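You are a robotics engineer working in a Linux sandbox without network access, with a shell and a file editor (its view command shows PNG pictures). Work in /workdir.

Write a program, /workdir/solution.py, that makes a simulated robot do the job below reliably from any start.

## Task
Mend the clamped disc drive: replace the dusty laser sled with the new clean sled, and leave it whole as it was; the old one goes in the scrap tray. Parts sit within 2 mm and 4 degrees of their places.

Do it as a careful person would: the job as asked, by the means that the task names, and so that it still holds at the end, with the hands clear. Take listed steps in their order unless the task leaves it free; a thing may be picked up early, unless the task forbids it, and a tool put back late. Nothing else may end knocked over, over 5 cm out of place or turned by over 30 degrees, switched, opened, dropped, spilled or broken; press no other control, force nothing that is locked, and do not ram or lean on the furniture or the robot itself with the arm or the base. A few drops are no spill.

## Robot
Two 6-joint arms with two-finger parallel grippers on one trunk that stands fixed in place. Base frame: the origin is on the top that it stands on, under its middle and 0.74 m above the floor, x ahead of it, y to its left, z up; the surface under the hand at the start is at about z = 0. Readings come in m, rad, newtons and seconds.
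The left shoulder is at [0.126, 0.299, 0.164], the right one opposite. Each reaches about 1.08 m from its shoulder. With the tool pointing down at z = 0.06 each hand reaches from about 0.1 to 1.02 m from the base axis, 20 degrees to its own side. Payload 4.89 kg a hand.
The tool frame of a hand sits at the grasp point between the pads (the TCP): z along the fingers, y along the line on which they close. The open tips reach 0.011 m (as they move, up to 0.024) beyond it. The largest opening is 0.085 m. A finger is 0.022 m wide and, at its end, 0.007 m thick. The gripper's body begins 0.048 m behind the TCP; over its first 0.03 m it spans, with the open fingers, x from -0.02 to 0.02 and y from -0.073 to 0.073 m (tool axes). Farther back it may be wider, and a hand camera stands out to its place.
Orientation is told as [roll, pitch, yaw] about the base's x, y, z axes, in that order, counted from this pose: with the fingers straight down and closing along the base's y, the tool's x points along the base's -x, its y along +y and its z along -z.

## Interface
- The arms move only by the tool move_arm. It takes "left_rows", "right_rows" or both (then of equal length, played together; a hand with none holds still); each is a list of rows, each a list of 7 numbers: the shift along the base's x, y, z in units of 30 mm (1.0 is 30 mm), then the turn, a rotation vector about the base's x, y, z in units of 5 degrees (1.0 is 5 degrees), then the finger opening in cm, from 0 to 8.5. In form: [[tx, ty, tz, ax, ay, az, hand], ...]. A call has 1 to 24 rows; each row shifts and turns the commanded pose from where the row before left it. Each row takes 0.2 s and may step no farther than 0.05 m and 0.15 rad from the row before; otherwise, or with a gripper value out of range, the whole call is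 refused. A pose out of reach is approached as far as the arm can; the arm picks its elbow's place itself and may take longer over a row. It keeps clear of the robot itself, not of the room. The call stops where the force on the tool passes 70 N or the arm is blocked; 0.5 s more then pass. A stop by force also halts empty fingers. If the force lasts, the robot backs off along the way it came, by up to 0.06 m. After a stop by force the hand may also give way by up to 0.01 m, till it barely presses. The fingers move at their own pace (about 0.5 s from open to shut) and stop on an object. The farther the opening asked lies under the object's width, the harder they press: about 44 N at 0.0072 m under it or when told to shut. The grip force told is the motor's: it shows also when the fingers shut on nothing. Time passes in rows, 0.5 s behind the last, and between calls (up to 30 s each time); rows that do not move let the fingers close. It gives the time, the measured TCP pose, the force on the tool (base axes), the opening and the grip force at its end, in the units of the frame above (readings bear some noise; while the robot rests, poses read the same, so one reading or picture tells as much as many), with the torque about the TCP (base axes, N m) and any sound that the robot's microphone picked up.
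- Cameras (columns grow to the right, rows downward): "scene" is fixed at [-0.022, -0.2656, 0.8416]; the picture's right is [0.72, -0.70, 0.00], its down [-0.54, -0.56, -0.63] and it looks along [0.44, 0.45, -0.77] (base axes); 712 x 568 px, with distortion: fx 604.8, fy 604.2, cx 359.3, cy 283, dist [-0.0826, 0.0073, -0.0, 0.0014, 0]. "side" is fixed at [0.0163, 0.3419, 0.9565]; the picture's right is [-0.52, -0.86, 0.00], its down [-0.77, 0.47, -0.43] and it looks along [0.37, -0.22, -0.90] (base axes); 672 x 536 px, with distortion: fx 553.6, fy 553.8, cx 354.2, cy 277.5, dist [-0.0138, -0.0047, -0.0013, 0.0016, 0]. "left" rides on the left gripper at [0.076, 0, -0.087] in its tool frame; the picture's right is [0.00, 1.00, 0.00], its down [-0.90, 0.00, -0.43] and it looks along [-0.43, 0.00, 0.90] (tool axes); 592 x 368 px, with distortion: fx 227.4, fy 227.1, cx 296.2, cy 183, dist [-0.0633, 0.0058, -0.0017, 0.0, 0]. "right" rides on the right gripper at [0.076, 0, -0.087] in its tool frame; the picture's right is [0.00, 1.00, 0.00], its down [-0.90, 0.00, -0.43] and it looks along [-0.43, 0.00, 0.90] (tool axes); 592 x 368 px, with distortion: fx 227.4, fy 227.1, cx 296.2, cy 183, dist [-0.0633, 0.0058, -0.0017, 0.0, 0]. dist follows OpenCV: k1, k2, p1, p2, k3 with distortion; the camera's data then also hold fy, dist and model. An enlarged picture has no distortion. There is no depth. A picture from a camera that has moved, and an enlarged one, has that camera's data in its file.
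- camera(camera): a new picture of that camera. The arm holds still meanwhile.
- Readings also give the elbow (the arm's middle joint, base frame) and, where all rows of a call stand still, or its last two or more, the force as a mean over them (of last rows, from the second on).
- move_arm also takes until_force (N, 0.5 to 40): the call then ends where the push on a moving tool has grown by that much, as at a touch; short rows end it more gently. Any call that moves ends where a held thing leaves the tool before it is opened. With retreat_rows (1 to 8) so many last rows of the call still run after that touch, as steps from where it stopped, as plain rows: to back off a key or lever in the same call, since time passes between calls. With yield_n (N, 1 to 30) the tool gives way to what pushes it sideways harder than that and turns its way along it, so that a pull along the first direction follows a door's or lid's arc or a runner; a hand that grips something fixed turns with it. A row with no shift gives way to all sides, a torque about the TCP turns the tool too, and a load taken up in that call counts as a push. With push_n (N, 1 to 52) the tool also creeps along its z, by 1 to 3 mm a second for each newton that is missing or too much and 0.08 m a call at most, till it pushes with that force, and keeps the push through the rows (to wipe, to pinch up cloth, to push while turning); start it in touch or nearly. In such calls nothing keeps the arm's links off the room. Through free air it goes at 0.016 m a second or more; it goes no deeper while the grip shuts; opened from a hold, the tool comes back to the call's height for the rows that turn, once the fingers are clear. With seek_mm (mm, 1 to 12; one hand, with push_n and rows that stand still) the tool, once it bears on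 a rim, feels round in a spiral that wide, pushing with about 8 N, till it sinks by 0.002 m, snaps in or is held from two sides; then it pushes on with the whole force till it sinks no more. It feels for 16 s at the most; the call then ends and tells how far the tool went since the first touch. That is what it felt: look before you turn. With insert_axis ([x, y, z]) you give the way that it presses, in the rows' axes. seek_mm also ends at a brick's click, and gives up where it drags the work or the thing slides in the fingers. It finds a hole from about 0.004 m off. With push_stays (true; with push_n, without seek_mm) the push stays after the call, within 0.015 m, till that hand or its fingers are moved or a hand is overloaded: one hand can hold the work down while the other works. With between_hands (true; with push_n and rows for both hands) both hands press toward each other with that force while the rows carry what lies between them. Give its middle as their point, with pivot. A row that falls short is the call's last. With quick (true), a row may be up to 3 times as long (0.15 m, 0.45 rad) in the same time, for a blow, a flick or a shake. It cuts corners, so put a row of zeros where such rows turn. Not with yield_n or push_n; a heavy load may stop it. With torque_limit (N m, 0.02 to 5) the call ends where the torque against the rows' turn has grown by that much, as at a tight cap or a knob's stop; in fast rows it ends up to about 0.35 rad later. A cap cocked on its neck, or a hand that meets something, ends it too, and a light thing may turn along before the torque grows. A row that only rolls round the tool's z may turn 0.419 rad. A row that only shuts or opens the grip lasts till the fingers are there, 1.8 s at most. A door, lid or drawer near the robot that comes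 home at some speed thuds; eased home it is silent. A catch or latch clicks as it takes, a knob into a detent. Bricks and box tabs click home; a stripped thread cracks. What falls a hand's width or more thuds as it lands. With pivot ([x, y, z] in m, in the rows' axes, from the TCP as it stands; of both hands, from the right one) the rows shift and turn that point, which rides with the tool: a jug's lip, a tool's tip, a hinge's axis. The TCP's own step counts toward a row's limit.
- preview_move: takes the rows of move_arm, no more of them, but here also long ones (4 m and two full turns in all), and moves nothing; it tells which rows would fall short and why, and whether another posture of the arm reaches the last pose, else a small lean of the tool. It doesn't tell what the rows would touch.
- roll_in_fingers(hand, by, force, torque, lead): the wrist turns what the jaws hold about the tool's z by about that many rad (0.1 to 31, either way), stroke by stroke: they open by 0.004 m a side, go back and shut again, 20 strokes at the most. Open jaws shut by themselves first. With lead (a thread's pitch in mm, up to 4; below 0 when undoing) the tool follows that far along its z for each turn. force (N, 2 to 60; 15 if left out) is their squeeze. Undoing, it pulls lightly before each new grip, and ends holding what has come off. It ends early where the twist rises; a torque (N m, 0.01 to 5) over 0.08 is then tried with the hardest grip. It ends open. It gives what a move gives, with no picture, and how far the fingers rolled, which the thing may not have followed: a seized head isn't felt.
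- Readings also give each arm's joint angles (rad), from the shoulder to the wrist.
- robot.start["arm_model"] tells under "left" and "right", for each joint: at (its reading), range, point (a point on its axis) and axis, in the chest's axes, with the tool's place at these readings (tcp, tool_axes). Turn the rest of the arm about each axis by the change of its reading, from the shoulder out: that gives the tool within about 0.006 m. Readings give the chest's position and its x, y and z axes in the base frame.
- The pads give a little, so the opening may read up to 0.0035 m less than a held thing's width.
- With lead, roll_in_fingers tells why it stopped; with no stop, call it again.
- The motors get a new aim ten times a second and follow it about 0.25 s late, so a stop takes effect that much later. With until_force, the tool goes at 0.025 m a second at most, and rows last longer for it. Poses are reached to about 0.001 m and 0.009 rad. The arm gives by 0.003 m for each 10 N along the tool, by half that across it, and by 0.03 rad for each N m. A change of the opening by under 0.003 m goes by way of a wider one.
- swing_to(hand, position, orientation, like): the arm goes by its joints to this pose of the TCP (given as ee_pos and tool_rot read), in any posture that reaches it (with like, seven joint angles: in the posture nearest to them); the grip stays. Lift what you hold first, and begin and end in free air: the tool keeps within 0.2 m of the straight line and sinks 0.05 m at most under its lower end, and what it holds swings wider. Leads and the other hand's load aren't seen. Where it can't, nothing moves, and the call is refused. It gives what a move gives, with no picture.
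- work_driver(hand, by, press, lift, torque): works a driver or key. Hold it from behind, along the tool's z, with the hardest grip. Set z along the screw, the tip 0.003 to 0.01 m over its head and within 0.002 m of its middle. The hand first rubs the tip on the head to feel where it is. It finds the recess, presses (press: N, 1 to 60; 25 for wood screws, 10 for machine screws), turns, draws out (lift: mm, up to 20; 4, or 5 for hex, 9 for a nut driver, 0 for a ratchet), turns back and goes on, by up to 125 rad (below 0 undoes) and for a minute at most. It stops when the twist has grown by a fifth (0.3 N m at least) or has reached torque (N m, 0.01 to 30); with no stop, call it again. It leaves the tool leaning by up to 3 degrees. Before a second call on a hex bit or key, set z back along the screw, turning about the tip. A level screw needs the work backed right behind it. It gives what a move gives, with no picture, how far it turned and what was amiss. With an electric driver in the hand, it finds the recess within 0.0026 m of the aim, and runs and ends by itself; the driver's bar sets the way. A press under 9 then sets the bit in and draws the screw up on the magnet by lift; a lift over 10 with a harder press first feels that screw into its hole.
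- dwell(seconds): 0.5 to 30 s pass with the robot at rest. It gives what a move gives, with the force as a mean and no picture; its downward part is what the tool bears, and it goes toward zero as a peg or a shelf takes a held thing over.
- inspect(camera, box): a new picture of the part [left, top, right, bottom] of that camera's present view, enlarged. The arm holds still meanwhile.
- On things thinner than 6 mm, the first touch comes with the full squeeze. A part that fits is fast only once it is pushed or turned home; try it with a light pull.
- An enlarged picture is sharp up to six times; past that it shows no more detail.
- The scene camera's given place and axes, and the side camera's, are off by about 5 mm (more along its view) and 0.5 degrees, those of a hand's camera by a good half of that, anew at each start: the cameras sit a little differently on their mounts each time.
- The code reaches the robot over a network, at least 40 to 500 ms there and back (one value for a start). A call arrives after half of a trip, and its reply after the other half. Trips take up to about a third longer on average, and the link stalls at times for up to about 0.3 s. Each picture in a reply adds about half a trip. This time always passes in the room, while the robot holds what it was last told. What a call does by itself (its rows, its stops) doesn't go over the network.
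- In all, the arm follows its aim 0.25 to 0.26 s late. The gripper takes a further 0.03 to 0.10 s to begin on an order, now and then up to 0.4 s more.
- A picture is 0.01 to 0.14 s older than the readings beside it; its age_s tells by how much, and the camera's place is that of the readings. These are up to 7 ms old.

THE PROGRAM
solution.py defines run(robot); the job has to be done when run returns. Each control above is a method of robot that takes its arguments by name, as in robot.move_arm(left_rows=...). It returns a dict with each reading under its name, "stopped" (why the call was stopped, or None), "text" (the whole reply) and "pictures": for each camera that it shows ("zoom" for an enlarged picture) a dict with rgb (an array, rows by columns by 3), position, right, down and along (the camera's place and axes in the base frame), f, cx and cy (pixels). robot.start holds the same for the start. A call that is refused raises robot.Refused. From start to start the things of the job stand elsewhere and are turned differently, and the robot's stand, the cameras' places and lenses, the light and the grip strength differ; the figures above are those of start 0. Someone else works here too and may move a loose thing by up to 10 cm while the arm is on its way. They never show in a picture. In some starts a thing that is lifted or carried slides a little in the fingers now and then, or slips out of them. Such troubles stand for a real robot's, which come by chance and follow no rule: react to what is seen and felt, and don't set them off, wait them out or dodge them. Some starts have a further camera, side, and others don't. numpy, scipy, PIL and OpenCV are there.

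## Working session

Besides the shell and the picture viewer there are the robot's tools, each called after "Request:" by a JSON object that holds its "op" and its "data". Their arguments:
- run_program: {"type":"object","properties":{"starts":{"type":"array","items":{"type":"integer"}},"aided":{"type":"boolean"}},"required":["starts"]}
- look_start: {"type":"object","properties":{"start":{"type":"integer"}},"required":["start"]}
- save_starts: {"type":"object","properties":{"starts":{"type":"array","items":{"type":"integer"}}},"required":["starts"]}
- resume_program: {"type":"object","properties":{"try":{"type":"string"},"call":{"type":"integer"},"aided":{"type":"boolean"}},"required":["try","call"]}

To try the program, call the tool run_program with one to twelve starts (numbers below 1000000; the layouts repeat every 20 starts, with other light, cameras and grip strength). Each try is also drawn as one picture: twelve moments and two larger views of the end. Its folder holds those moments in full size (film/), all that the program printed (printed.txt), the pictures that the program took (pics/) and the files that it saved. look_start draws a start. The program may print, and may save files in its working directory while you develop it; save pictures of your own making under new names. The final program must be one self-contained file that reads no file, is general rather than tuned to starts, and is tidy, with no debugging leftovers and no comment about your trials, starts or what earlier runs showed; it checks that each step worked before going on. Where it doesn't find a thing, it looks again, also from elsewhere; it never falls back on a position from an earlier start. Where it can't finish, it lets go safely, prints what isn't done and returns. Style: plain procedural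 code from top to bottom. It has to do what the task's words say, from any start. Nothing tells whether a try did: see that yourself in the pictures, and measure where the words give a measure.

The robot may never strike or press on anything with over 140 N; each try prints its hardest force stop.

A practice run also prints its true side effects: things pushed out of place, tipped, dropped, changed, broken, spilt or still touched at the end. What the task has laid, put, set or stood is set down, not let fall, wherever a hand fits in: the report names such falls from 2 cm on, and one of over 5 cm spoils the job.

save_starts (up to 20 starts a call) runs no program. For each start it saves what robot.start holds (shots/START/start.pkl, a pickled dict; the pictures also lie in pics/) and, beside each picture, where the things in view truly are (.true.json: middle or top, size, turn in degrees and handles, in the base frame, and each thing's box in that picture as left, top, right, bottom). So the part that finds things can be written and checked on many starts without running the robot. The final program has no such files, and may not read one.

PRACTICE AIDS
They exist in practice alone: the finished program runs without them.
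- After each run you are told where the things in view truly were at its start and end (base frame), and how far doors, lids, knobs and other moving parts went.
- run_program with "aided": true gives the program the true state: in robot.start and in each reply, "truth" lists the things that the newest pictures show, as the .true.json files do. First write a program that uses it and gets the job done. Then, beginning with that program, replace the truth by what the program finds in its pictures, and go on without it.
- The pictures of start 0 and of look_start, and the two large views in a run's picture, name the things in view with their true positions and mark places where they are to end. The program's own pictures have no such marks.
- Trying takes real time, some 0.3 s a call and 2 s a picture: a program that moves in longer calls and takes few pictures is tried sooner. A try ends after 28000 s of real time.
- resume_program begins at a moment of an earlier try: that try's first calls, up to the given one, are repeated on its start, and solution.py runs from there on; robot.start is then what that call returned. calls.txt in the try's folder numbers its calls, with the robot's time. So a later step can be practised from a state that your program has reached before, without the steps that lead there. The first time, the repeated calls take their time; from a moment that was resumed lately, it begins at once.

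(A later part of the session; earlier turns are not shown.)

```bash
cd /workdir; cat src/a_head.py src/b_geom.py src/c_model.py src/d_see.py
```

```text
"""Mend the clamped disc drive: lid off, deck plate out, swap the laser sled, plate in, lid on.

The left hand does the work. Its camera finds each thing by fitting the thing's edges to
enlarged pictures. A part's seat is the pose in which that part was found in the drive.
"""
import cv2
import numpy as np
from numpy.linalg import inv, norm
from scipy.optimize import least_squares
from scipy.spatial.transform import Rotation

MM = 0.001
state = {}  # the robot, its last readings and what is known about the things


class Mishap(Exception):
    """A step went wrong, and can be tried again."""


class Unfinished(Exception):
    """The job can't be done."""


# ---------------------------------------------------------------- poses (4 x 4 matrices)
# The hand's pose has its origin at the TCP and its z pointing away from the fingertips.

def frame(x=0.0, y=0.0, z=0.0, yaw=0.0, pitch=0.0, roll=0.0):
    """A pose; the angles are in degrees."""
    pose = np.eye(4)
    pose[:3, :3] = Rotation.from_euler("xyz", (roll, pitch, yaw), degrees=True).as_matrix()
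    pose[:3, 3] = x, y, z
    return pose


def nudge(step):
    """The pose made of a shift and a rotation vector."""
    pose = frame(*step[:3])
    pose[:3, :3] = Rotation.from_rotvec(step[3:]).as_matrix()
    return pose


def raised(pose, height):
    return frame(z=height) @ pose


def levelled(pose):
    return frame(*pose[:3, 3], yaw_of(pose))


def carry(pose, points):
    return np.asarray(points) @ pose[:3, :3].T + pose[:3, 3]


def yaw_of(pose):
    return np.degrees(np.arctan2(pose[1, 0], pose[0, 0]))


def tilt_of(pose):
    return np.degrees(np.arccos(np.clip(pose[2, 2], -1, 1)))


def near(one, other, distance, angle):
    """Whether two poses lie within a distance (m) and an angle (degrees) of each other."""
    turn = np.degrees(Rotation.from_matrix(one[:3, :3].T @ other[:3, :3]).magnitude())
    return norm(one[:3, 3] - other[:3, 3]) < distance and turn < angle


# ---------------------------------------------------------------- the things
# Sizes are in mm, in the thing's own frame: the origin lies in the middle of its top face,
# and x points to the back of the drive.
# A mark is a point on an edge: place (3), outward normal (3), tint (3) and kind (2).
# The tint is the colour by which the inside exceeds the outside; ANY takes any contrast.
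# The kind tells whether the edge only shows where its wall faces away, and how vague it is.
# A solid is a box that the fingers must keep off: x from and to, y from and to, and its top.

ANY, DARK, RED, BLUE = (0, 0, 0), (-0.58, -0.58, -0.58), (0.8, -0.4, -0.4), (-0.8, -0.2, 0.6)
AMBER, YELLOW, COPPER, GREY = (0.7, 0.0, -0.7), (0.4, 0.4, -0.8), (0.8, -0.5, -0.3), (-0.8, 0.5, 0.3)
PRINTED, RIM, ROUGH = (0, 0.06 * MM), (1, 0.22 * MM), (0, 0.4 * MM)


def box(x0, x1, y0, y1):
    return [(x0, y0), (x1, y0), (x1, y1), (x0, y1)]


def outline(corners, tint, kind, spacing, z=0.0, rounding=0.0):
    """Marks along a closed line of straight edges that has the inside on its left."""
    marks = []
    for start, end in zip(np.float64(corners), np.roll(corners, -1, 0)):
        length = norm(end - start)
        way, margin = (end - start) / length, rounding + min(1.0 + spacing / 2, length / 4)
        for step in np.linspace(margin, length - margin, max(2, round((length - 2 * rounding) / spacing))):
            marks.append([*(start + step * way) * MM, z * MM, way[1], -way[0], 0, *tint, *kind])
    return marks


def circle(x, y, radius, tint, count, z=0.0):
    angles = np.arange(count) * 2 * np.pi / count
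    return [[(x + radius * c) * MM, (y + radius * s) * MM, z * MM, c, s, 0, *tint, *PRINTED]
            for c, s in zip(np.cos(angles), np.sin(angles))]


def tip_depth(gap):
    """How far the fingertips reach beyond the TCP at an opening."""
    return np.interp(gap / MM, [0, 10, 20, 30, 40, 50, 60, 70, 85],
                     [24.0, 24.2, 24.1, 23.5, 22.4, 20.9, 18.9, 16.0, 10.8]) * MM


def grips(yaws, width, bite, slacks, shifts=(0,), x=0.0):
    """Ways to hold a thing, with the fingertips `bite` below its top and opened by a slack before."""
    return [dict(pose=frame(x * MM, 0, tip_depth(width * MM) - bite * MM, yaw) @ frame(shift * MM),
                 width=width * MM, opening=(width + slack) * MM, cost=0.03 * abs(shift) + 0.04 * (slacks[0] - slack))
            for yaw in yaws for slack in slacks for shift in shifts]


LID = dict(
    marks=np.array(outline(box(-64.9, 64.9, -65.6, 65.6), ANY, RIM, 4)
                   + outline(box(-59.55, -1.5, -39, 39), ANY, PRINTED, 4, z=0.45)
                   + outline(box(-44.35, -31.75, -35.8, 35.8), YELLOW, PRINTED, 2, z=0.45)),
    heights=(35, 17, 5), thickness=5, solids=[(-65, 65, -66, 66, 0), (2, 5, -14, 14, 19)],
    grips=grips((-90, 90), width=3, bite=-3.3, slacks=(19,), x=3.5))
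PLATE = dict(
    marks=np.array(outline(box(-37.9, 37.9, -25.9, 25.9), COPPER, RIM, 2, rounding=4)
                   + outline(box(-29.9, 2, -7.1, 7.1)[::-1], ANY, RIM, 2)
                   + circle(20, 0, 12.35, GREY, 40, z=0.2)
                   + outline(box(-25.8, -11.9, -13.7, -12.3), DARK, PRINTED, 3)
                   + outline(box(-25.8, -11.9, -19.7, -18.3), DARK, PRINTED, 3)),
    heights=(34, 14), thickness=7, solids=[(-38, 38, -26, 26, 0)],
    grips=grips((0, 180), width=52, bite=5.3, slacks=(12, 7), shifts=(0, -8, 8, -16, 16)))
SLED = dict(
    marks=np.array(outline([(12, -13.8), (12, 13.8), (9, 13.8), (9, 20.9), (-9, 20.9), (-9, 13.8), (-12, 13.8),
                            (-12, -13.8), (-9, -13.8), (-9, -20.9), (9, -20.9), (9, -13.8)], ANY, RIM, 1.2)
                   + outline(box(-12, -5.9, -12, 12), AMBER, PRINTED, 1.2, z=0.35)
                   + circle(4.1, 0, 5.45, DARK, 28, z=0.35) + circle(4.1, 0, 2.95, ANY, 16, z=0.55)),
    heights=(20,), thickness=5, solids=[(-12, 12, -21, 21, 0)],
    grips=(grips((0, 180), width=42, bite=4, slacks=(12, 7), shifts=(0, -3, 3, -6, 6))
           + grips((-90, 90), width=24, bite=3.8, slacks=(11, 6), shifts=(0, -3, 3, -6, 6))))
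TRAY = dict(
    marks=np.array(outline(box(-64.8, 64.8, -49.6, 49.6), RED, ROUGH, 5, z=-0.8, rounding=14)), heights=(25,),
    solids=[(-65, 65, -50, 50, -21), (-65, -60, -50, 50, 0), (60, 65, -50, 50, 0),
            (-65, 65, -50, -45, 0), (-65, 65, 45, 50, 0)])
BLOCK_MAT = dict(
    marks=np.array(outline(box(-116, 116, -79.5, 79.5), BLUE, ROUGH, 10, z=-0.8)
                   + outline(box(-11.3, 84.6, -48, 48), ANY, ROUGH, 6, z=13.7)
                   + outline(box(-91.7, -75.9, 31.2, 48.9), ANY, ROUGH, 3, z=8.7)),
    heights=(3,), solids=[(-116, 116, -80, 80, 0), (-11.3, 84.6, -48, 48, 14), (-92, -75.5, 31, 49, 10)])
BAR_MAT = dict(
    marks=np.array(outline(box(-45.2, 45.2, -78.8, 78.8), BLUE, ROUGH, 8, z=-0.8)
                   + outline(box(-27.2, -19.8, -66, -6.5), ANY, ROUGH, 5, z=7)
                   + outline(box(20.8, 28.2, -66, -6.5), ANY, ROUGH, 5, z=7)),
    heights=(3,), solids=[(-45, 45, -79, 79, 0), (-28, -19, -66, -6, 8), (20, 29, -66, -6, 8), (-15, 4, 36, 55, 10)])
DRIVE = dict(  # in the frame of the shut lid: floor, walls, clamps, base, the sled's stops and the spindle
    solids=[(-65, 65, -66, 66, -10), (-69, -61, -66, 66, 1), (22, 65, -66, 66, 0), (-65, 65, -66, -45, 0),
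            (-65, 65, 45, 66, 0), (-30, 30, -85, 85, -8), (-60, 60, -92, 92, -29),
            (-52, -21, -15, 15, -6), (-13, 12, -13, 13, -5)])
THINGS = {"lid": LID, "deck plate": PLATE, "dusty sled": SLED, "clean sled": SLED, "scrap tray": TRAY,
          "block mat": BLOCK_MAT, "bar mat": BAR_MAT, "drive": DRIVE}

# Where a part's top face comes to lie, in the frame of what bears it.
ON_BLOCK, ON_STAND = frame(36.7 * MM, 0, 14.5 * MM), frame(-83.8 * MM, 40 * MM, 15 * MM)
ON_BARS, IN_TRAY = frame(0.5 * MM, -36.2 * MM, 15 * MM), frame(z=-16.5 * MM)
PLATE_IN_DRIVE, SLED_IN_DRIVE = frame(-20.5 * MM, 0, -3 * MM), frame(-36.5 * MM, 0, -5 * MM)


def radius_of(marks):
    return norm(marks[:, :2], axis=1).max()


# ---------------------------------------------------------------- pictures and edge fitting

FREE = np.array([0.05, 0.05, 0.03, 0.2, 0.2, 0.5])  # how far a fit may stray: shift (m), turn (rad)
LEVEL = FREE * (1, 1, 1, 0, 0, 1)
FLAT = FREE * (1, 1, 0, 0, 0, 1)
MOUNT_PLAY = np.array([0.004, 0.004, 0.004, 0.008, 0.008, 0.008])


def lens_of(picture):
    """A picture's camera: its stated pose and its lens."""
    camera = frame(*picture["position"])
    axes = np.stack([picture["right"], picture["down"], picture["along"]], 1)
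    camera[:3, :3] = Rotation.from_matrix(axes).as_matrix()
    return dict(camera=camera, f=picture["f"], fy=picture.get("fy", picture["f"]), cx=picture["cx"],
                cy=picture["cy"], dist=picture.get("dist", np.zeros(5)), size=np.array(picture["rgb"].shape[1::-1]))


def project(view, points, mount=None):
    """The pixels of points of the base frame, and their depths."""
    camera = view["camera"] @ (state["mount"] if mount is None else mount)
    local = (points - camera[:3, 3]) @ camera[:3, :3]
    depth = np.maximum(local[..., 2], MM)
    x, y = np.clip(local[..., 0] / depth, -2, 2), np.clip(local[..., 1] / depth, -2, 2)
    k1, k2, p1, p2, k3 = view["dist"]
    r2 = x * x + y * y
    bend = 1 + r2 * (k1 + r2 * (k2 + r2 * k3))
    u = x * bend + 2 * p1 * x * y + p2 * (r2 + 2 * x * x)
    v = y * bend + p1 * (r2 + 2 * y * y) + 2 * p2 * x * y
    return np.stack([view["f"] * u + view["cx"], view["fy"] * v + view["cy"]], -1), depth


def eye(view):
    return (view["camera"] @ state["mount"])[:3, 3]


def sample(image, pixels):
    pixels = np.float32(pixels)
    return cv2.remap(image, pixels[..., 0], pixels[..., 1], cv2.INTER_LINEAR)


def make_view(picture):
    """A picture of the hand's camera, with a mask of the pixels that the gripper leaves free."""
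    view = dict(lens_of(picture), rgb=np.float32(picture["rgb"]), free=np.ones(picture["rgb"].shape[:2], np.uint8))
    view["hand"] = view["camera"] @ inv(state["bracket"])
    half, tip = state["gap"] / 2, -tip_depth(state["gap"])
    pad = (-0.012, 0.012), [(half - 0.001, tip - 0.001), (half + 0.009, tip - 0.001),
                            (half - 0.001, tip + 0.045), (half + 0.017, tip + 0.035)]
    links = (-0.02, 0.02), [(half + 0.001, tip + 0.034), (half + 0.036, tip + 0.034), (0.078, 0.055), (0.004, 0.06)]
    palm = (-0.024, 0.02), [(0, 0.047), (0.05, 0.047), (0, 0.07), (0.05, 0.07)]
    for ends, profile in (pad, links, palm):
        for side in (1, -1):
            corners = carry(view["hand"], [(x, side * y, z) for x in ends for y, z in profile])
            cv2.fillConvexPoly(view["free"], cv2.convexHull(np.int32(np.round(project(view, corners)[0]))), 0)
    return view


def photograph(marks, pose, margin):
    """An enlarged view of where a thing is expected."""
    present = dict(state["lens"], camera=state["hand"] @ state["bracket"])
    pixels, depth = project(present, carry(pose, marks[:, :3]))
    border = margin * present["f"] / depth.mean()
    low = np.clip(pixels.min(0) - border, 0, present["size"] - 60)
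    high = np.clip(pixels.max(0) + border, low + 60, present["size"])
    reply = state["robot"].inspect(camera="left", box=[int(edge) for edge in (*low, *high)])
    return make_view(reply["pictures"]["zoom"])


def search(view, marks, guess, span, turn):
    """The best few level poses, with scores, within `span` (m) and `turn` (degrees) of a guess."""
    marks = marks[np.abs(marks[:, 2]) < MM]
    marks, centre = marks[::1 + len(marks) // 90], guess[:3, 3]
    radius = radius_of(marks)
    cell = max(radius / 35, 0.7 * (eye(view)[2] - centre[2]) / view["f"])
    rim, size = int(radius / cell) + 2, 2 * int(span / cell) + 1
    steps = (np.arange(size + 2 * rim) - size // 2 - rim) * cell
    x, y = np.meshgrid(centre[0] + steps, centre[1] + steps, indexing="ij")
    pixels, depth = project(view, np.stack([x, y, np.full_like(x, centre[2])], -1))
    blur = 0.4 * cell * view["f"] / norm(eye(view) - centre)
    from_above = sample(cv2.GaussianBlur(view["rgb"], (0, 0), blur), pixels)
    hidden = cv2.erode(sample(view["free"], pixels) * (depth > 0.03), np.ones((5, 5))) == 0
    by_x, by_y = cv2.Sobel(from_above, -1, 0, 1) / 4, cv2.Sobel(from_above, -1, 1, 0) / 4
    weights = np.where(marks[:, 6:9].any(1), 1.0, 0.5)
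    answers, found = {}, []
    for yaw in yaw_of(guess) + np.linspace(-turn, turn, 2 * int(np.radians(turn) * radius / cell / 2) + 3):
        cells = np.int32(np.round(carry(frame(yaw=yaw), marks[:, :3])[:, :2] / cell)) + rim
        ways = np.round((np.degrees(np.arctan2(marks[:, 4], marks[:, 3])) + yaw) / 22.5) % 16
        score = np.zeros((size, size), np.float32)
        for (i, j), way, tint, weight in zip(cells, ways, map(tuple, marks[:, 6:9]), weights):
            if (way, tint) not in answers:
                answer = np.where(hidden, 0.25, edge_strength(by_x, by_y, way * np.pi / 8, tint))
                answers[way, tint] = np.float32(answer * weight / weights.sum())
            score += answers[way, tint][i:i + size, j:j + size]
        for _ in range(3):
            _, best, _, (j, i) = cv2.minMaxLoc(score)
            found.append((best, frame(x[i + rim, 0], y[0, j + rim], centre[2], yaw)))
            cv2.circle(score, (j, i), rim // 2, 0, -1)
    distinct = []
    for score, pose in sorted(found, key=lambda entry: -entry[0]):
        if len(distinct) < 3 and not any(near(pose, other, radius / 2, 35) for _, other in distinct):
            distinct.append((score, pose))
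    return distinct


def edge_strength(by_x, by_y, angle, tint):
    """From 0 to 1: how clearly each cell lies on an edge with this outward normal and tint."""
    c, s = np.float32([np.cos(angle), np.sin(angle)])
    across, along = -c * by_x - s * by_y, s * by_x - c * by_y
    if any(tint):
        contrast = across @ np.float32(tint) - np.abs(along @ np.float32(tint))
    else:
        contrast = (norm(across, axis=2) - norm(along, axis=2)) / 3 ** 0.5
    strength = np.tanh(np.maximum(contrast, 0) / 12)
    return 0.7 * cv2.dilate(strength, np.ones((3, 3))) + 0.3 * strength


def match_edges(view, marks, pose, reach):
    """The marks in sight, each with the pixel, within `reach` (m), where its edge shows."""
    places, normals = carry(pose, marks[:, :3]), marks[:, 3:6] @ pose[:3, :3].T
    pixels, depth = project(view, places)
    along = project(view, places + MM * np.cross(pose[:3, 2], normals))[0] - pixels
    along /= norm(along, axis=1, keepdims=True) + 1e-9
    across = along[:, ::-1] * (1, -1)
    scale = np.sum((project(view, places + MM * normals)[0] - pixels) * across, 1) / MM
    across, scale = across * np.sign(scale)[:, None], np.abs(scale)
    toward = eye(view) - places
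    facing = np.sum(toward * normals, 1) / norm(toward, axis=1)
    shown = (facing * marks[:, 9] < 0.02) & (toward @ pose[:3, 2] > 0.02) & (depth > 0.03)
    for side in (-3, 3):
        shown &= sample(view["free"], (pixels + side * across)[None])[0] > 0
    if shown.sum() < 12:
        return None
    marks, pixels, along, across, scale = (a[shown] for a in (marks, pixels, along, across, scale))

    count = int(2 * max(1.5, max(reach, 3 * marks[:, 10].max()) * np.median(scale))) + 1
    offsets = np.arange(-count - 5, count + 6) / 2
    width = np.clip(0.5 * MM * np.median(scale), 0.7, 3.0)
    grid = pixels[:, None] + offsets[None, :, None] * across[:, None]
    colours = np.mean([sample(view["rgb"], grid + k * width * along[:, None]) for k in (-1, -0.5, 0, 0.5, 1)], 0)
    weights = np.array([1, 3, 6, 8, 6, 0, -6, -8, -6, -3, -1]) / 24
    step = sum(weight * colours[:, k:k + 2 * count + 1] for k, weight in enumerate(weights))
    tinted = np.einsum("nkc,nc->nk", step, marks[:, 6:9])
    contrast = np.where(marks[:, 6:9].any(1)[:, None], tinted, norm(step, axis=2) / 3 ** 0.5)

    inner, offsets, rows = contrast[:, 1:-1], offsets[6:-6], np.arange(len(marks))
    peaks = (inner >= contrast[:, :-2]) & (inner > contrast[:, 2:])
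    best = np.argmax(inner * peaks * (1 - 0.5 * (2 * offsets / count) ** 2), 1)
    before, top, after = (contrast[rows, best + k] for k in range(3))
    found = peaks[rows, best] & (top > 4)
    offset = found * (offsets[best] + 0.25 * (before - after) / np.minimum(before - 2 * top + after, -1e-6))
    return dict(marks=marks, edges=pixels + offset[:, None] * across, across=across, found=found,
                noise=np.hypot(0.15 + 2 / np.maximum(top, 1), marks[:, 10] * scale),
                hit=found & (np.abs(offset) < 0.4 + 2.5 * marks[:, 10] * scale))


def fit(views, marks, poses, play, reaches=(2.0, 1.0, 0.6), calibrate=False):
    """Fit a thing's pose, and on request the camera's mount, to the edges in the views.

    It starts from one pose for each view, and returns the pose and the share of the marks
    in sight that lie on an edge.
    """
    pose = first = poses[0]
    play = np.r_[play, MOUNT_PLAY] if calibrate else play
    strayed = np.zeros(len(play))
    for reach in reaches:
        matches = [(view, match_edges(view, marks, start, reach * MM)) for view, start in zip(views, poses)]
        matches = [(view, seen) for view, seen in matches if seen and seen["found"].sum() >= 8]
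        if not matches:
            return pose, 0.0

        def misses(values):
            step = values * play
            trial, mount = first @ nudge(step[:6]), nudge(step[6:]) if calibrate else None
            parts = [values]
            for view, seen in matches:
                pixels = project(view, carry(trial, seen["marks"][:, :3]), mount)[0]
                parts.append((np.sum((pixels - seen["edges"]) * seen["across"], 1) / seen["noise"])[seen["found"]])
            return np.concatenate(parts)

        loss = "soft_l1" if reach == reaches[0] else "cauchy"
        strayed = least_squares(misses, strayed, loss=loss, f_scale=reach / 0.6, max_nfev=30).x
        pose = first @ nudge((strayed * play)[:6])
        poses = [pose] * len(views)
        if calibrate:
            state["mount"] = nudge((strayed * play)[6:])
    matches = [match_edges(view, marks, pose, 0.6 * MM) for view in views]
    hits = [seen["hit"] for seen in matches if seen]
    return pose, np.concatenate(hits).mean() if hits else 0.0


def has_clean_lens(view, pose):
    """Whether a sled's lens is blue, judged against the black ring round it."""
    lens, ring = (np.median(sample(view["rgb"], project(view, carry(pose, np.array(
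        circle(4, 0, radius, ANY, 24))[:, :3]))[0][None])[0], 0) + 10 for radius in (1.9, 4.2))
    return lens[2] / lens[0] > ring[2] / ring[0]


def spot(view, name, guess, span, turn):
    """A thing's pose as one view shows it near a guess, or None."""
    marks = THINGS[name]["marks"]
    found = search(view, marks, guess, span, turn)
    size = radius_of(marks) / MM
    fits = [fit([view], marks, [pose], FREE, (1 + size / 20, 2.0, 1.0, 0.6))
            for score, pose in found if score > max(0.5, found[0][0] - 0.15)]
    for pose, quality in sorted(fits, key=lambda entry: -entry[1]):
        if quality > 0.6 and ("sled" not in name or has_clean_lens(view, pose) == (name == "clean sled")):
            return pose
    return None
```

```bash
cd /workdir; cat src/e_arm.py src/f_find.py
```

```text
# ---------------------------------------------------------------- the arm

YAW_LIMIT = 105  # degrees that the wrist turns either way, all over the table


def hand_pose(reply, side="left"):
    return frame(*reply[side + "_ee_pos"], *np.degrees(reply[side + "_tool_rot"])[::-1])


def rows_between(start, goal, opening, stride):
    """Rows for a straight move that turns the wrist by way of its middle position."""
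    ends = [np.r_[pose[:3, 3], Rotation.from_matrix(pose[:3, :3]).as_euler("xyz", degrees=True)[::-1]]
            for pose in (start, goal)]
    change = ends[1] - ends[0]
    count = 1 + int(max(norm(change[:3]) / stride, np.abs(change[3:]).sum() / 8))
    poses = [frame(*values) for values in np.linspace(*ends, count + 1)]
    rows = []
    for before, after in zip(poses, poses[1:]):
        turn = Rotation.from_matrix(after[:3, :3] @ before[:3, :3].T).as_rotvec(degrees=True)
        rows.append(np.r_[(after - before)[:3, 3] / 0.03, turn / 5, opening * 100].tolist())
    return rows


def move(goal, stride=0.04, until_force=None):
    """Move the left hand straight to a pose. Returns whether a touch ended the move."""
    rows = rows_between(state["hand"], goal, state["opening"], stride) + [[0.0] * 6 + [state["opening"] * 100]]
    options = dict(until_force=until_force) if until_force else {}
    stopped = None
    while rows and not stopped:
        reply = state["robot"].move_arm(left_rows=rows[:24], **options)
        rows, stopped = rows[24:], reply["stopped"]
        state.update(hand=hand_pose(reply), gap=reply["left_finger_gap"], force=np.array(reply["left_ft_force"]))
        state["heard"] += [line for line in reply["text"].splitlines() if line.startswith("heard")]
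    if state["width"] and state["gap"] < state["width"] - min(4 * MM, state["width"] / 2):
        raise Mishap("it slipped out of the fingers")
    if stopped and not until_force:
        raise Mishap("the arm was stopped: " + stopped)
    return bool(stopped)


def settle(goal, stride=0.04):
    """Move to a pose, and correct what the arm misses of it."""
    move(goal, stride)
    if not near(state["hand"], goal, 6 * MM, 3):
        raise Mishap("the hand can't get there")
    for _ in range(5):
        miss = goal[:3, 3] - state["hand"][:3, 3]
        if norm(miss * (1, 1, 0.3)) < 0.4 * MM:
            break
        move(frame(*0.7 * miss) @ state["hand"])


def set_fingers(opening):
    state.update(opening=opening, width=0.0)
    for _ in range(2):
        move(state["hand"])


def travel_height():
    """The height of the TCP at which the hand, and what it holds, clear all the things."""
    tops = [pose[2, 3] + solid[4] * MM for name, pose in state["poses"].items() for solid in THINGS[name]["solids"]]
    return max(tops, default=state["table"] + 0.06) + 0.01 + state["hang"]


def travel(goal):
    """Go up, across and down to a pose."""
    height, stride = travel_height(), 0.025 if state["width"] else 0.045
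    if state["hand"][2, 3] < height - 2 * MM:
        move(raised(state["hand"], height - state["hand"][2, 3]), 0.015)
    move(raised(goal, max(0.0, height - goal[2, 3])), stride)
    if goal[2, 3] < height:
        move(goal, 0.015)


def park_right_arm():
    start = hand_pose(state["robot"].start, "right")
    above = raised(start, max(0.0, 0.34 - start[2, 3]))
    rows = rows_between(start, above, 0.085, 0.045) + rows_between(above, frame(0.3, -0.42, 0.34), 0.085, 0.045)
    for first in range(0, len(rows), 24):
        stopped = state["robot"].move_arm(right_rows=rows[first:first + 24])["stopped"]
        if stopped:
            raise Unfinished("the right arm was stopped: " + stopped)


# ---------------------------------------------------------------- finding the things

def vantage(name, pose, aside=0.0, yaw=0.0, height=None):
    """A pose of the hand from which its camera sees all of a thing, clear of the fingers."""
    height = max(height or 0.06 + radius_of(THINGS[name]["marks"]), travel_height() + 0.01 - pose[2, 3])
    behind, _, above = state["bracket"][:3, 3]
    return frame(*pose[:3, 3], yaw) @ frame(-behind - 0.25 * (height + above), aside * (height + above), height)


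def measure(name, guess):
    """Look at a thing from two sides and note its pose. Returns whether it was there."""
    marks, views, poses = THINGS[name]["marks"], [], []
    for aside, span, turn in ((-0.22, 0.025, 180), (0.22, 0.01, 8)):
        travel(vantage(name, guess, aside))
        views.append(photograph(marks, guess, span))
        guess = spot(views[-1], name, guess, span, turn)
        if guess is None:
            return False
        poses.append(guess)
    pose, quality = fit(views, marks, poses, FREE, (0.7, 1.0, 0.6))
    if tilt_of(pose) < 1.5:
        pose, quality = fit(views, marks, [levelled(pose)] * 2, LEVEL, (0.7, 0.6))
    if quality > 0.6:
        state["poses"][name] = pose
    return quality > 0.6


def sight(name):
    """Search the whole picture for a thing. Returns its rough pose, or None."""
    thing, view = THINGS[name], make_view(state["robot"].camera(camera="left")["pictures"]["left"])
    x, y, z = eye(view)
    found = [entry for height in thing["heights"]
             for entry in search(view, thing["marks"], frame(x + 0.3 * z, y, state["table"] + height * MM), z, 180)]
    for score, guess in sorted(found, key=lambda entry: -entry[0])[:3]:
        if score > 0.7:
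            pose = spot(photograph(thing["marks"], guess, 0.015), name, guess, 0.015, 180)
            if pose is not None and -0.02 < pose[2, 3] - state["table"] < 0.07:
                return pose
    return None


def lookouts(last_seen):
    """Poses of the hand from which to search: round where a thing was last seen, then all over the table."""
    if last_seen is not None:
        x, y = last_seen[:2, 3]
        for yaw in (0, -80, 80):
            yield frame(min(x, 0.48), y, state["table"] + 0.22, yaw)
    for x, yaw in ((0.38, 0), (0.27, 0), (0.46, 0), (0.36, -80), (0.36, 80)):
        for y in sorted((-0.15, 0.18, 0.5), key=lambda y: abs(y - state["hand"][1, 3])):
            yield frame(x, y, state["table"] + 0.29, yaw)


def find(name):
    """A thing's present pose."""
    last_seen = state["poses"].get(name)
    if last_seen is not None and measure(name, last_seen):
        return state["poses"][name]
    for lookout in lookouts(last_seen):
        travel(lookout)
        guess = sight(name)
        if guess is not None and measure(name, guess):
            return state["poses"][name]
    raise Unfinished(f"I can't find the {name}")


def calibrate():
    """Work out how the camera sits on the hand from views of the shut lid; the lid gives the drive's pose."""
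    lid, views, poses = find("lid"), [], []
    middle = frame(*lid[:3, 3])
    for yaw, lean, aside, height in ((90, -20, 0, 0.15), (90, 0, -0.3, 0.07), (0, 0, 0, 0.07), (0, 25, 0, 0.15),
                                     (0, -25, 0, 0.1), (-90, 0, 0.3, 0.07), (-90, 20, 0, 0.15)):
        travel(middle @ frame(roll=lean) @ inv(middle) @ vantage("lid", lid, aside, yaw, height))
        view = photograph(LID["marks"], lid, 0.015)
        pose = spot(view, "lid", lid, 0.015, 8)
        if pose is not None:
            views.append(view)
            poses.append(pose)
    if len(views) < 4:
        raise Mishap("the lid shows in too few pictures")
    lid, quality = fit(views, LID["marks"], poses, FREE, (0.7, 1.5, 1.0, 0.6), calibrate=True)
    if quality < 0.6 or tilt_of(lid) > 2:
        raise Mishap("the pictures of the lid don't agree")
    state["poses"]["lid"] = state["poses"]["drive"] = levelled(lid)
    state["table"] = lid[2, 3] - LID["heights"][0] * MM
```

```bash
cd /workdir; cat src/g_hold.py src/h_job.py dev/debug.py
```

```text
# ---------------------------------------------------------------- picking up and setting down

def ground(points, without):
    """The height of what lies under each point, leaving one thing out."""
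    heights = np.full(len(points), state["table"])
    for name, pose in state["poses"].items():
        if name != without:
            x, y, _ = carry(inv(pose), points).T / MM
            for x0, x1, y0, y1, top in THINGS[name]["solids"]:
                tops = carry(pose, np.stack([x, y, np.full_like(x, top)], 1) * MM)[:, 2]
                heights = np.where((x > x0) & (x < x1) & (y > y0) & (y < y1), np.maximum(heights, tops), heights)
    return heights


def clash(name, pose, grip):
    """How badly the fingers would meet other things with this grip on a thing in this pose."""
    hand = pose @ grip["pose"]
    if abs(yaw_of(hand)) > YAW_LIMIT:
        return np.inf
    cost = 0.0
    for margin, weight in ((0.5, 4.0), (1.5, 0.4), (3.0, 0.2)):
        points = [(x * MM, side * y, rise * MM - tip_depth(grip["width"]))
                  for rise, half_width, thickness in ((0, 11, 7), (15, 11, 12), (32, 20, 36))
                  for x in np.linspace(-half_width - margin, half_width + margin, 9)
                  for y in np.linspace(grip["width"] / 2 + MM, grip["opening"] / 2 + (thickness + margin) * MM, 6)
                  for side in (-1, 1)]
        points = carry(hand, points)
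        cost += weight * np.clip((np.max(ground(points, name) - points[:, 2]) - MM) / (2 * MM), 0, 2)
    return cost


def plan(name, goal, rest):
    """The best grip for taking a thing to a goal; or, to change the grip there, to its rest."""
    choices = [(0.0, goal)] + [(1.5 + abs(yaw) / 200, rest @ frame(yaw=yaw)) for yaw in (0, -90, 90)]
    pose, best = state["poses"][name], (np.inf, None, None)
    for grip in THINGS[name]["grips"]:
        cost = grip["cost"] + abs(yaw_of(pose @ grip["pose"])) / 1000 + clash(name, pose, grip)
        for detour, place in choices:
            if cost + detour < best[0] and not (detour and near(pose, place, 5 * MM, 30)):
                best = min(best, (cost + detour + clash(name, place, grip), grip, place), key=lambda entry: entry[0])
    if best[1] is None:
        raise Unfinished(f"there is no way to take hold of the {name}")
    return best[1:]


def pick_up(name, grip):
    """Grip a thing and lift it."""
    thing, pose = THINGS[name], state["poses"][name]
    state["opening"] = grip["opening"]
    travel(raised(pose @ grip["pose"], 0.02))
    pose, quality = fit([photograph(thing["marks"], pose, 0.006)], thing["marks"], [pose], FLAT)
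    if quality < 0.6:
        raise Mishap("it is no longer where it was")
    hand = pose @ grip["pose"]
    settle(raised(hand, 0.007))
    touched = move(hand, 1.5 * MM, until_force=4)
    if state["hand"][2, 3] - hand[2, 3] > 2 * MM:
        raise Mishap("the fingers met something on the way down")
    if not touched:
        settle(hand)
    set_fingers(max(0.0, grip["width"] - 0.009))
    if abs(state["gap"] - grip["width"]) > min(3 * MM, grip["width"] / 2):
        raise Mishap("the fingers didn't close on it")
    del state["poses"][name]
    state["width"] = grip["width"]
    state["hang"] = grip["pose"][2, 3] + thing["thickness"] * MM + 0.1 * radius_of(thing["marks"])
    move(raised(state["hand"], 0.009), 0.003)


def in_hand(name, held):
    """How a held thing sits in the hand now; if the picture doesn't tell, as it sat before."""
    marks, expected = THINGS[name]["marks"], state["hand"] @ held
    view = photograph(marks, expected, 0.008)
    pose, quality = fit([view], marks, [expected], FREE, (3.0, 2.0, 1.0, 0.6))
    if quality < 0.75:
        pose = spot(view, name, expected, 0.015, 15)
    return held if pose is None else inv(view["hand"]) @ pose


def set_down(name, goal, held, leeway):
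    """Lower a held thing to a pose, until it bears. Returns whether it came down to within `leeway` of it."""
    travel(raised(goal @ inv(held), 0.012))
    for _ in range(3):
        held = in_hand(name, held)
        hand = goal @ inv(held)
        settle(raised(hand, 0.005), 0.005)
        move(raised(state["hand"], -0.013), 1.5 * MM, until_force=5)
        if name == "lid" and near(goal, state["poses"]["drive"], MM, 1):
            press_home(hand)
        if state["hand"][2, 3] - hand[2, 3] < leeway:
            return True
        move(raised(state["hand"], 0.01), 0.005)
    move(raised(state["hand"], -0.014), 1.5 * MM, until_force=4)
    return False


def press_home(hand):
    """Push the lid down by its tab until it snaps in."""
    state["heard"] = []
    for _ in range(14):
        if any("snap" in sound for sound in state["heard"]) or state["force"][2] > 22:
            break
        if state["hand"][2, 3] - hand[2, 3] > 2.5 * MM and state["force"][2] > 7:
            break
        move(raised(state["hand"], -MM))
    state["latched"] = any("snap" in sound for sound in state["heard"])


def let_go(opening):
    """Open the fingers and take the hand up."""
    set_fingers(opening)
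    state["hang"] = 0.025
    move(raised(state["hand"], 0.02), 0.007)


def bring(name, goal, rest, arrived, leeway):
    """Take a thing to a goal, again and again until a look shows that it has arrived."""
    for _ in range(10):
        try:
            if arrived(find(name)):
                return
            grip, place = plan(name, goal(), rest)
        except Mishap as mishap:
            print(f"looking for the {name}: {mishap}")
            continue
        try:
            pick_up(name, grip)
            if not set_down(name, place, inv(grip["pose"]), leeway):
                print(f"{name}: it didn't go all the way down")
        except Mishap as mishap:
            print(f"{name}: {mishap}")
            lower_load()
        state["poses"].setdefault(name, resting(name, state["hand"] @ inv(grip["pose"])))
        let_go(grip["opening"])
        state["opening"] = 0.085
    raise Unfinished(f"the {name} didn't get to its place")


def resting(name, pose):
    """Where a thing comes to rest that leaves the hand in this pose."""
    height = ground(pose[None, :3, 3], name)[0] + THINGS[name]["thickness"] * MM
    return frame(*pose[:2, 3], height, yaw_of(pose)) if pose[2, 3] > height + 0.012 else levelled(pose)


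def lower_load():
    """If the fingers still hold something, lower it until it bears."""
    width, state["width"] = state["width"], 0.0
    if width and state["gap"] > width - min(4 * MM, width / 2):
        move(raised(state["hand"], state["table"] + 0.02 - state["hand"][2, 3]), 2 * MM, until_force=4)


# ---------------------------------------------------------------- the job

def rest_of(name):
    """The place on the mats where a part is laid aside."""
    mat, place = {"lid": ("block mat", ON_BLOCK), "deck plate": ("bar mat", ON_BARS)}.get(name, ("block mat", ON_STAND))
    return levelled(state["poses"][mat]) @ place


def lay_aside(name):
    rest = rest_of(name)
    bring(name, lambda: rest, rest, lambda pose: near(pose, rest, 0.008, 12), 3 * MM)


def seat(name, place):
    """Put a part into its place in the drive."""
    def seated(pose):
        return (near(pose, place, 1.5 * MM, 3) and abs(pose[2, 3] - place[2, 3]) < 0.8 * MM
                and (name != "lid" or state["latched"]))

    bring(name, lambda: place, rest_of(name), seated, 1.2 * MM)


def scrap(name):
    def goal():
        return frame(*(find("scrap tray") @ IN_TRAY)[:3, 3], yaw_of(state["poses"][name]))

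    def inside(pose):
        return np.all(np.abs((inv(state["poses"]["scrap tray"]) @ pose)[:3, 3] - IN_TRAY[:3, 3]) < (0.05, 0.036, 0.006))

    bring(name, goal, rest_of(name), inside, 3 * MM)


def uncovered(name, place):
    """The seat of a part that has just been uncovered."""
    state["poses"][name] = state["poses"]["drive"] @ place
    pose = find(name)
    if not near(pose, state["poses"]["drive"] @ place, 0.01, 10):
        raise Unfinished(f"the {name} isn't in the drive")
    return levelled(pose)


def mend(to_do):
    park_right_arm()
    calibrate()
    for name in ("scrap tray", "bar mat", "block mat", "clean sled"):
        find(name)
    to_do.pop(0)

    lid = state["poses"]["lid"]
    state["poses"]["lid"] = rest_of("lid")
    blocked = min(clash("clean sled", state["poses"]["clean sled"], grip) for grip in SLED["grips"] if grip["width"] > 0.04)
    state["poses"]["lid"] = lid
    if blocked > 0.5:
        lay_aside("clean sled")
    lay_aside("lid")
    to_do.pop(0)

    plate_seat = uncovered("deck plate", PLATE_IN_DRIVE)
    lay_aside("deck plate")
    to_do.pop(0)

    sled_seat = uncovered("dusty sled", SLED_IN_DRIVE)
    scrap("dusty sled")
    to_do.pop(0)

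    seat("clean sled", sled_seat)
    to_do.pop(0)

    seat("deck plate", plate_seat)
    to_do.pop(0)

    seat("lid", state["poses"]["drive"])
    to_do.pop(0)


def run(robot):
    hand, lens = hand_pose(robot.start), lens_of(robot.start["pictures"]["left"])
    state.update(robot=robot, hand=hand, gap=robot.start["left_finger_gap"], opening=0.085, width=0.0,
                 hang=0.025, heard=[], latched=False, lens=lens, bracket=inv(hand) @ lens["camera"],
                 mount=np.eye(4), table=0.0, poses={})
    to_do = ["find the things", "take off the lid", "take out the deck plate", "put the dusty sled in the scrap tray",
             "fit the clean sled", "put back the deck plate", "shut the lid"]
    try:
        mend(to_do)
        print("The drive is mended.")
    except (Unfinished, Mishap, robot.Refused) as reason:
        print(f"Stopped: {reason}. Not done: {', '.join(to_do)}.")
        lower_load()
        let_go(min(0.085, state["gap"] + 0.012))
    travel(raised(levelled(state["hand"]), 0.2 - state["hand"][2, 3]))


# ---- development hooks
import pickle, time, os
def ps(p):
    e=Rotation.from_matrix(p[:3,:3]).as_euler('xyz',degrees=True)
    return '%.2f %.2f %.2f | %.2f %.2f %.2f'%(*(p[:3,3]*1e3),*e)
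DBG=dict(n=0,call=0,truth=[],t=0)
TRUE={'lid':'taped drive lid','deck plate':'deck plate','dusty sled':'dusty laser sled','clean sled':'clean sled','scrap tray':'scrap tray'}
def tr(name):
    for t in DBG['truth'] or []:
        if t['name']==TRUE.get(name): return '  TRUE %s yaw %s tilt %s z %s'%(t['centre'][:2],t['yaw']+90,t['tilt'],t['foot_top_z'])
    return ''
class Proxy:
    def __init__(s,r): s.r=r; s.start=r.start; s.Refused=r.Refused
    def __getattr__(s,k):
        def f(**a):
            out=getattr(s.r,k)(**a); DBG['call']+=1
            if 'truth' in out: DBG['truth']=out['truth']
            if 'time_s' in out: DBG['t']=out['time_s']
            if k=='move_arm':
                snd=[l for l in out['text'].splitlines() if l.startswith('heard')]
                if out['stopped'] or snd or np.abs(out['left_ft_force']).max()>3.5:
                    print('    #%d'%DBG['call'],out['left_ee_pos'],'F',out['left_ft_force'],'gap',out['left_finger_gap'],snd,(out['stopped'] or '')[:95].replace('the force on the tool changed by as much as was asked; the comman','TOUCH'))
            else:
                DBG['n']+=1; pic=list(out['pictures'].values())[0]
                pickle.dump(dict(pic=pic,gap=state['gap'],mount=state['mount'],bracket=state['bracket'],truth=out.get('truth')),open('p%03d.pkl'%DBG['n'],'wb'))
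            return out
        return f
def hook(name,after,before=None):
    old=globals()[name]
    def new(*a,**k):
        if before: before(*a,**k)
        r=old(*a,**k); after(r,*a,**k); return r
    globals()[name]=new
def _fit(r,views,marks,poses,play,*a,**k):
    DBG['q']=r[1]; DBG.setdefault('qs',[]).append((len(views),r[1],r[0],play is FREE))
hook('fit',_fit)
def qs():
    out=' '.join('%s%.2f'%('J' if n>1 else '',q) for n,q,p,f in DBG.get('qs',[])); DBG['qs']=[]; return 'q '+out
def _measure(r,name,guess):
    free=[p for n,q,p,f in DBG.get('qs',[]) if n>1 and f]
    print('  measure',name,'p%d'%DBG['n'],ps(state['poses'][name]) if r else 'FAILED',('(free %s)'%ps(free[-1]).split(' ',2)[2] if free else ''),qs(),tr(name))
hook('measure',_measure)
hook('sight',lambda r,name:print('  sight',name,'p%d'%DBG['n'],None if r is None else ps(r),qs()))
hook('calibrate',lambda r:print('CAL',ps(state['poses']['drive']),' mount',ps(state['mount']),qs(),tr('lid')))
hook('plan',lambda r,name,*a:print('PLAN',name,'t',DBG['t'],'#%d'%DBG['call'],'grip',ps(r[0]['pose']),round(r[0]['opening']*1e3),'to',ps(r[1])))
hook('pick_up',lambda r,name,g:print('  picked p%d'%DBG['n'],'gap',state['gap'],qs()))
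def _inhand(r,name,held):
    DBG['held']=r
    print('  in hand p%d'%DBG['n'],'LOST' if r is held else 'change '+ps(inv(held)@r),qs(),tr(name))
hook('in_hand',_inhand)
hook('set_down',lambda r,name,goal,held,lee:print('  set down',r,'miss',ps(inv(goal)@state['hand']@DBG['held'])))
_run=run
def run(robot):
    t=time.process_time()
    _run(Proxy(robot))
    print('END t',DBG['t'],'calls',DBG['call'],'pics',DBG['n'],'cpu',round(time.process_time()-t))
```

```bash
cd /workdir; ls runs/012_start3 | grep -v pkl; cat runs/012_start3/printed.txt | cut -c1-230
```

```text
calls.txt
film
film.png
pics
printed.txt
solution.py
  sight lid p2 360.08 225.45 26.89 | -0.11 -0.05 0.24 q 1.00
  measure lid p4 359.16 225.62 27.96 | 0.00 0.00 0.21 (free 27.87 | 0.17 0.20 0.18) q 1.00 0.98 J0.97 J0.93   TRUE [0.356, 0.222] yaw 0.0 tilt 0 z [0.031, 0.054]
CAL 354.94 221.30 35.31 | 0.00 0.00 0.11  mount -3.90 -0.69 -8.46 | -0.02 -0.09 0.04 q 1.00 1.00 0.98 1.00 0.98 0.96 0.97 J0.96   TRUE [0.356, 0.222] yaw 0.0 tilt 0 z [0.031, 0.054]
  sight scrap tray p13 318.78 390.12 25.17 | -6.05 -1.27 -179.02 q 0.90 0.90
  measure scrap tray p15 319.32 394.61 24.17 | 0.00 0.00 0.12 (free 24.27 | 0.37 0.33 0.16) q 1.00 1.00 1.00 J1.00 J1.00   TRUE [0.32, 0.395] yaw 0.0 tilt 0 z [0.0, 0.025]
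  sight bar mat p17 464.01 421.17 2.44 | -0.16 0.13 0.01 q 0.53 1.00
  measure bar mat p19 464.04 420.49 2.15 | 0.00 0.00 0.02 (free 2.19 | -0.22 0.14 -0.05) q 0.53 1.00 1.00 J1.00 J1.00 
  sight block mat p20 None q 
  sight block mat p22 383.12 -130.53 2.10 | 0.15 0.10 0.10 q 0.90 0.52
  measure block mat p24 382.58 -130.63 2.51 | 0.00 0.00 0.11 (free 2.55 | 0.01 0.10 0.12) q 0.99 0.60 1.00 J1.00 J1.00 
  sight clean sled p26 335.91 -107.40 8.27 | -1.98 1.07 -17.18 q 1.00
  measure clean sled p28 336.07 -107.53 8.22 | 0.00 0.00 -17.24 (free 8.27 | 0.00 1.15 -17.15) q 1.00 1.00 J1.00 J1.00   TRUE [0.337, -0.107] yaw -17.0 tilt 0 z [0.003, 0.009]
  measure lid p30 354.82 221.51 35.49 | 0.00 0.00 0.15 (free 35.46 | 0.07 0.20 0.15) q 1.00 0.97 J0.98 J0.98   TRUE [0.356, 0.222] yaw 0.0 tilt 0 z [0.031, 0.054]
PLAN lid t 85.9 #56 grip 3.50 0.00 27.36 | 0.00 0.00 -90.00 22 to 419.28 -130.56 17.01 | 0.00 0.00 0.11
    #72 [0.3579, 0.2215, 0.0718] F [0.1, 0.3, -0.6] gap 0.0029 ['heard: pop'] 
  picked p31 gap 0.0029 q 0.99
  in hand p32 change -0.54 0.99 -0.08 | -0.31 -0.06 0.16 q 0.94   TRUE [0.421, -0.131] yaw 0.0 tilt 0 z [0.023, 0.047]
    #79 [0.4224, -0.1319, 0.0451] F [0.5, 1.0, -0.3] gap 0.0029 [] stopped in row 5 (left hand): TOUCH
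  set down True miss -0.95 -0.22 0.66 | -0.02 -0.00 0.15
  measure lid p34 418.30 -132.02 17.27 | 0.00 0.00 0.25 (free 17.26 | 0.05 -0.15 0.25) q 0.97 0.99 J0.98 J0.98   TRUE [0.419, -0.131] yaw 0.0 tilt 0 z [0.013, 0.036]
  measure deck plate p36 334.34 221.56 32.39 | 0.00 0.00 -0.27 (free 32.31 | -0.71 -0.05 -0.24) q 1.00 1.00 J0.98 J0.99   TRUE [0.335, 0.222] yaw 0.0 tilt 0 z [0.025, 0.033]
  measure deck plate p38 334.71 221.37 32.15 | 0.00 0.00 -0.20 (free 32.12 | -0.50 -0.15 -0.19) q 1.00 1.00 J0.95 J0.95   TRUE [0.335, 0.222] yaw 0.0 tilt 0 z [0.025, 0.033]
PLAN deck plate t 146.2 #95 grip 0.00 0.00 15.20 | 0.00 0.00 0.00 64 to 464.55 384.29 17.15 | 0.00 0.00 0.02
  picked p39 gap 0.0523 q 1.00
  in hand p40 change -0.03 -0.47 0.05 | -0.20 -0.28 -0.21 q 0.80   TRUE [0.463, 0.385] yaw 0.0 tilt 0 z [0.022, 0.031]
    #122 [0.4637, 0.3839, 0.0336] F [0.1, -0.3, 0.7] gap 0.0523 [] stopped in row 4 (left hand): TOUCH
  set down True miss -0.96 -0.77 1.29 | 0.15 0.01 0.17
  measure deck plate p42 463.72 383.33 17.83 | 0.00 0.00 0.31 (free 17.82 | -0.13 -0.14 0.32) q 1.00 1.00 J0.99 J0.99   TRUE [0.464, 0.384] yaw 0.0 tilt 0 z [0.011, 0.019]
  measure dusty sled p44 318.56 221.42 29.91 | 0.00 0.00 0.11 (free 29.83 | 0.17 -0.87 0.14) q 1.00 1.00 J1.00 J1.00   TRUE [0.319, 0.222] yaw 0.0 tilt 0 z [0.025, 0.031]
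  measure dusty sled p46 318.61 221.56 30.20 | 0.00 0.00 0.17 (free 30.21 | -0.03 -0.25 0.17) q 1.00 0.99 J0.77 J0.78   TRUE [0.319, 0.222] yaw 0.0 tilt 0 z [0.025, 0.031]
  measure scrap tray p48 319.21 394.18 24.49 | 0.00 0.00 -179.90 (free 24.54 | -0.14 -0.31 -179.89) q 1.00 1.00 1.00 J1.00 J1.00   TRUE [0.32, 0.395] yaw 0.0 tilt 0 z [0.0, 0.025]
PLAN dusty sled t 211.2 #142 grip -6.00 0.00 18.10 | 0.00 0.00 0.00 54 to 319.21 394.18 7.99 | 0.00 0.00 0.17
  picked p49 gap 0.042 q 1.00
  in hand p50 change -0.24 -0.56 0.35 | 0.02 -0.15 -0.35 q 1.00   TRUE [0.318, 0.394] yaw 0.0 tilt 0 z [0.016, 0.023]
    #167 [0.3144, 0.3955, 0.0269] F [0.4, 0.3, -0.3] gap 0.042 [] stopped in row 5 (left hand): TOUCH
  set down True miss 0.88 0.82 1.13 | 0.02 0.08 0.05
  measure dusty sled p52 320.26 394.94 9.04 | 0.00 0.00 0.35 (free 9.04 | -0.39 -0.02 0.30) q 1.00 1.00 J0.94 J0.94   TRUE [0.321, 0.396] yaw 0.0 tilt 0 z [0.004, 0.01]
  measure clean sled p54 336.56 -107.52 7.21 | 0.00 0.00 -17.14 (free 7.20 | 0.13 -0.02 -17.11) q 1.00 1.00 J0.82 J0.82   TRUE [0.337, -0.107] yaw -17.0 tilt 0 z [0.003, 0.009]
PLAN clean sled t 266.8 #179 grip -6.00 0.00 18.10 | 0.00 0.00 0.00 49 to 318.56 221.42 29.91 | 0.00 0.00 0.11
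  picked p55 gap 0.0418 q 0.99
  in hand p56 change -1.09 -0.54 0.98 | -1.06 -0.43 -0.21 q 0.98   TRUE [0.318, 0.221] yaw 0.0 tilt 1 z [0.037, 0.044]
    #204 [0.313, 0.2209, 0.0481] F [-0.5, 0.6, 0.5] gap 0.0418 [] stopped in row 4 (left hand): TOUCH
  set down True miss -0.70 -0.68 1.05 | 0.15 -0.25 -0.04
  measure clean sled p58 318.13 220.57 30.65 | 0.00 0.00 -0.26 (free 30.72 | -0.44 0.65 -0.33) q 1.00 1.00 J1.00 J1.00   TRUE [0.319, 0.221] yaw 0.0 tilt 0 z [0.025, 0.031]
  measure deck plate p60 463.46 383.48 18.04 | 0.00 0.00 0.27 (free 18.01 | -0.54 -0.03 0.27) q 1.00 1.00 J1.00 J1.00   TRUE [0.464, 0.384] yaw 0.0 tilt 0 z [0.011, 0.019]
PLAN deck plate t 320.6 #216 grip 0.00 0.00 15.20 | 0.00 0.00 0.00 64 to 334.34 221.56 32.39 | 0.00 0.00 -0.27
  picked p61 gap 0.0519 q 1.00
  in hand p62 change -0.01 -0.46 -0.06 | -0.56 -0.59 -0.33 q 1.00   TRUE [0.334, 0.222] yaw -1.0 tilt 1 z [0.037, 0.046]
    #241 [0.334, 0.222, 0.0476] F [0.8, -0.4, -0.5] gap 0.0519 [] stopped in row 5 (left hand): TOUCH
  set down True miss -0.60 0.15 -0.04 | 0.06 0.33 -0.07
  measure deck plate p64 333.46 221.57 32.29 | 0.00 0.00 -0.34 (free 32.22 | -0.71 -0.26 -0.30) q 1.00 1.00 J1.00 J1.00   TRUE [0.334, 0.222] yaw 0.0 tilt 0 z [0.025, 0.033]
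  measure lid p66 418.43 -131.96 17.56 | 0.00 0.00 0.22 (free 17.56 | 0.08 0.01 0.22) q 0.99 0.98 J0.98 J0.98   TRUE [0.419, -0.131] yaw 0.0 tilt 0 z [0.013, 0.036]
PLAN lid t 375.3 #253 grip 3.50 0.00 27.36 | 0.00 0.00 -90.00 22 to 354.94 221.30 35.31 | 0.00 0.00 0.11
  picked p67 gap 0.0027 q 0.94
  in hand p68 change -0.59 0.85 -0.48 | 0.16 -0.19 0.07 q 0.98   TRUE [0.355, 0.222] yaw 0.0 tilt 0 z [0.041, 0.065]
    #274 [0.3596, 0.221, 0.0655] F [-1.6, 2.7, 1.4] gap 0.0027 [] stopped in row 5 (left hand): TOUCH
    #275 [0.3593, 0.2209, 0.0653] F [-0.2, 6.1, 4.5] gap 0.0027 [] 
    #276 [0.3594, 0.221, 0.065] F [-1.1, 5.7, 5.7] gap 0.0027 [] 
    #277 [0.3594, 0.221, 0.0641] F [-1.9, 6.8, 6.5] gap 0.0027 [] 
    #278 [0.3596, 0.2211, 0.0639] F [-3.6, 4.3, 9.7] gap 0.0027 [] 
    #279 [0.359, 0.2219, 0.0632] F [-4.1, 8.7, 8.4] gap 0.0027 ['heard: snap'] 
  set down True miss -0.17 1.27 0.07 | -0.24 0.09 -0.11
  measure lid p70 355.29 221.39 35.32 | 0.00 0.00 0.10 (free 35.26 | 0.05 0.23 0.10) q 0.99 0.97 J0.78 J0.78   TRUE [0.356, 0.222] yaw 0.0 tilt 0 z [0.031, 0.054]
The drive is mended.
END t 431.7 calls 288 pics 70 cpu 11
```

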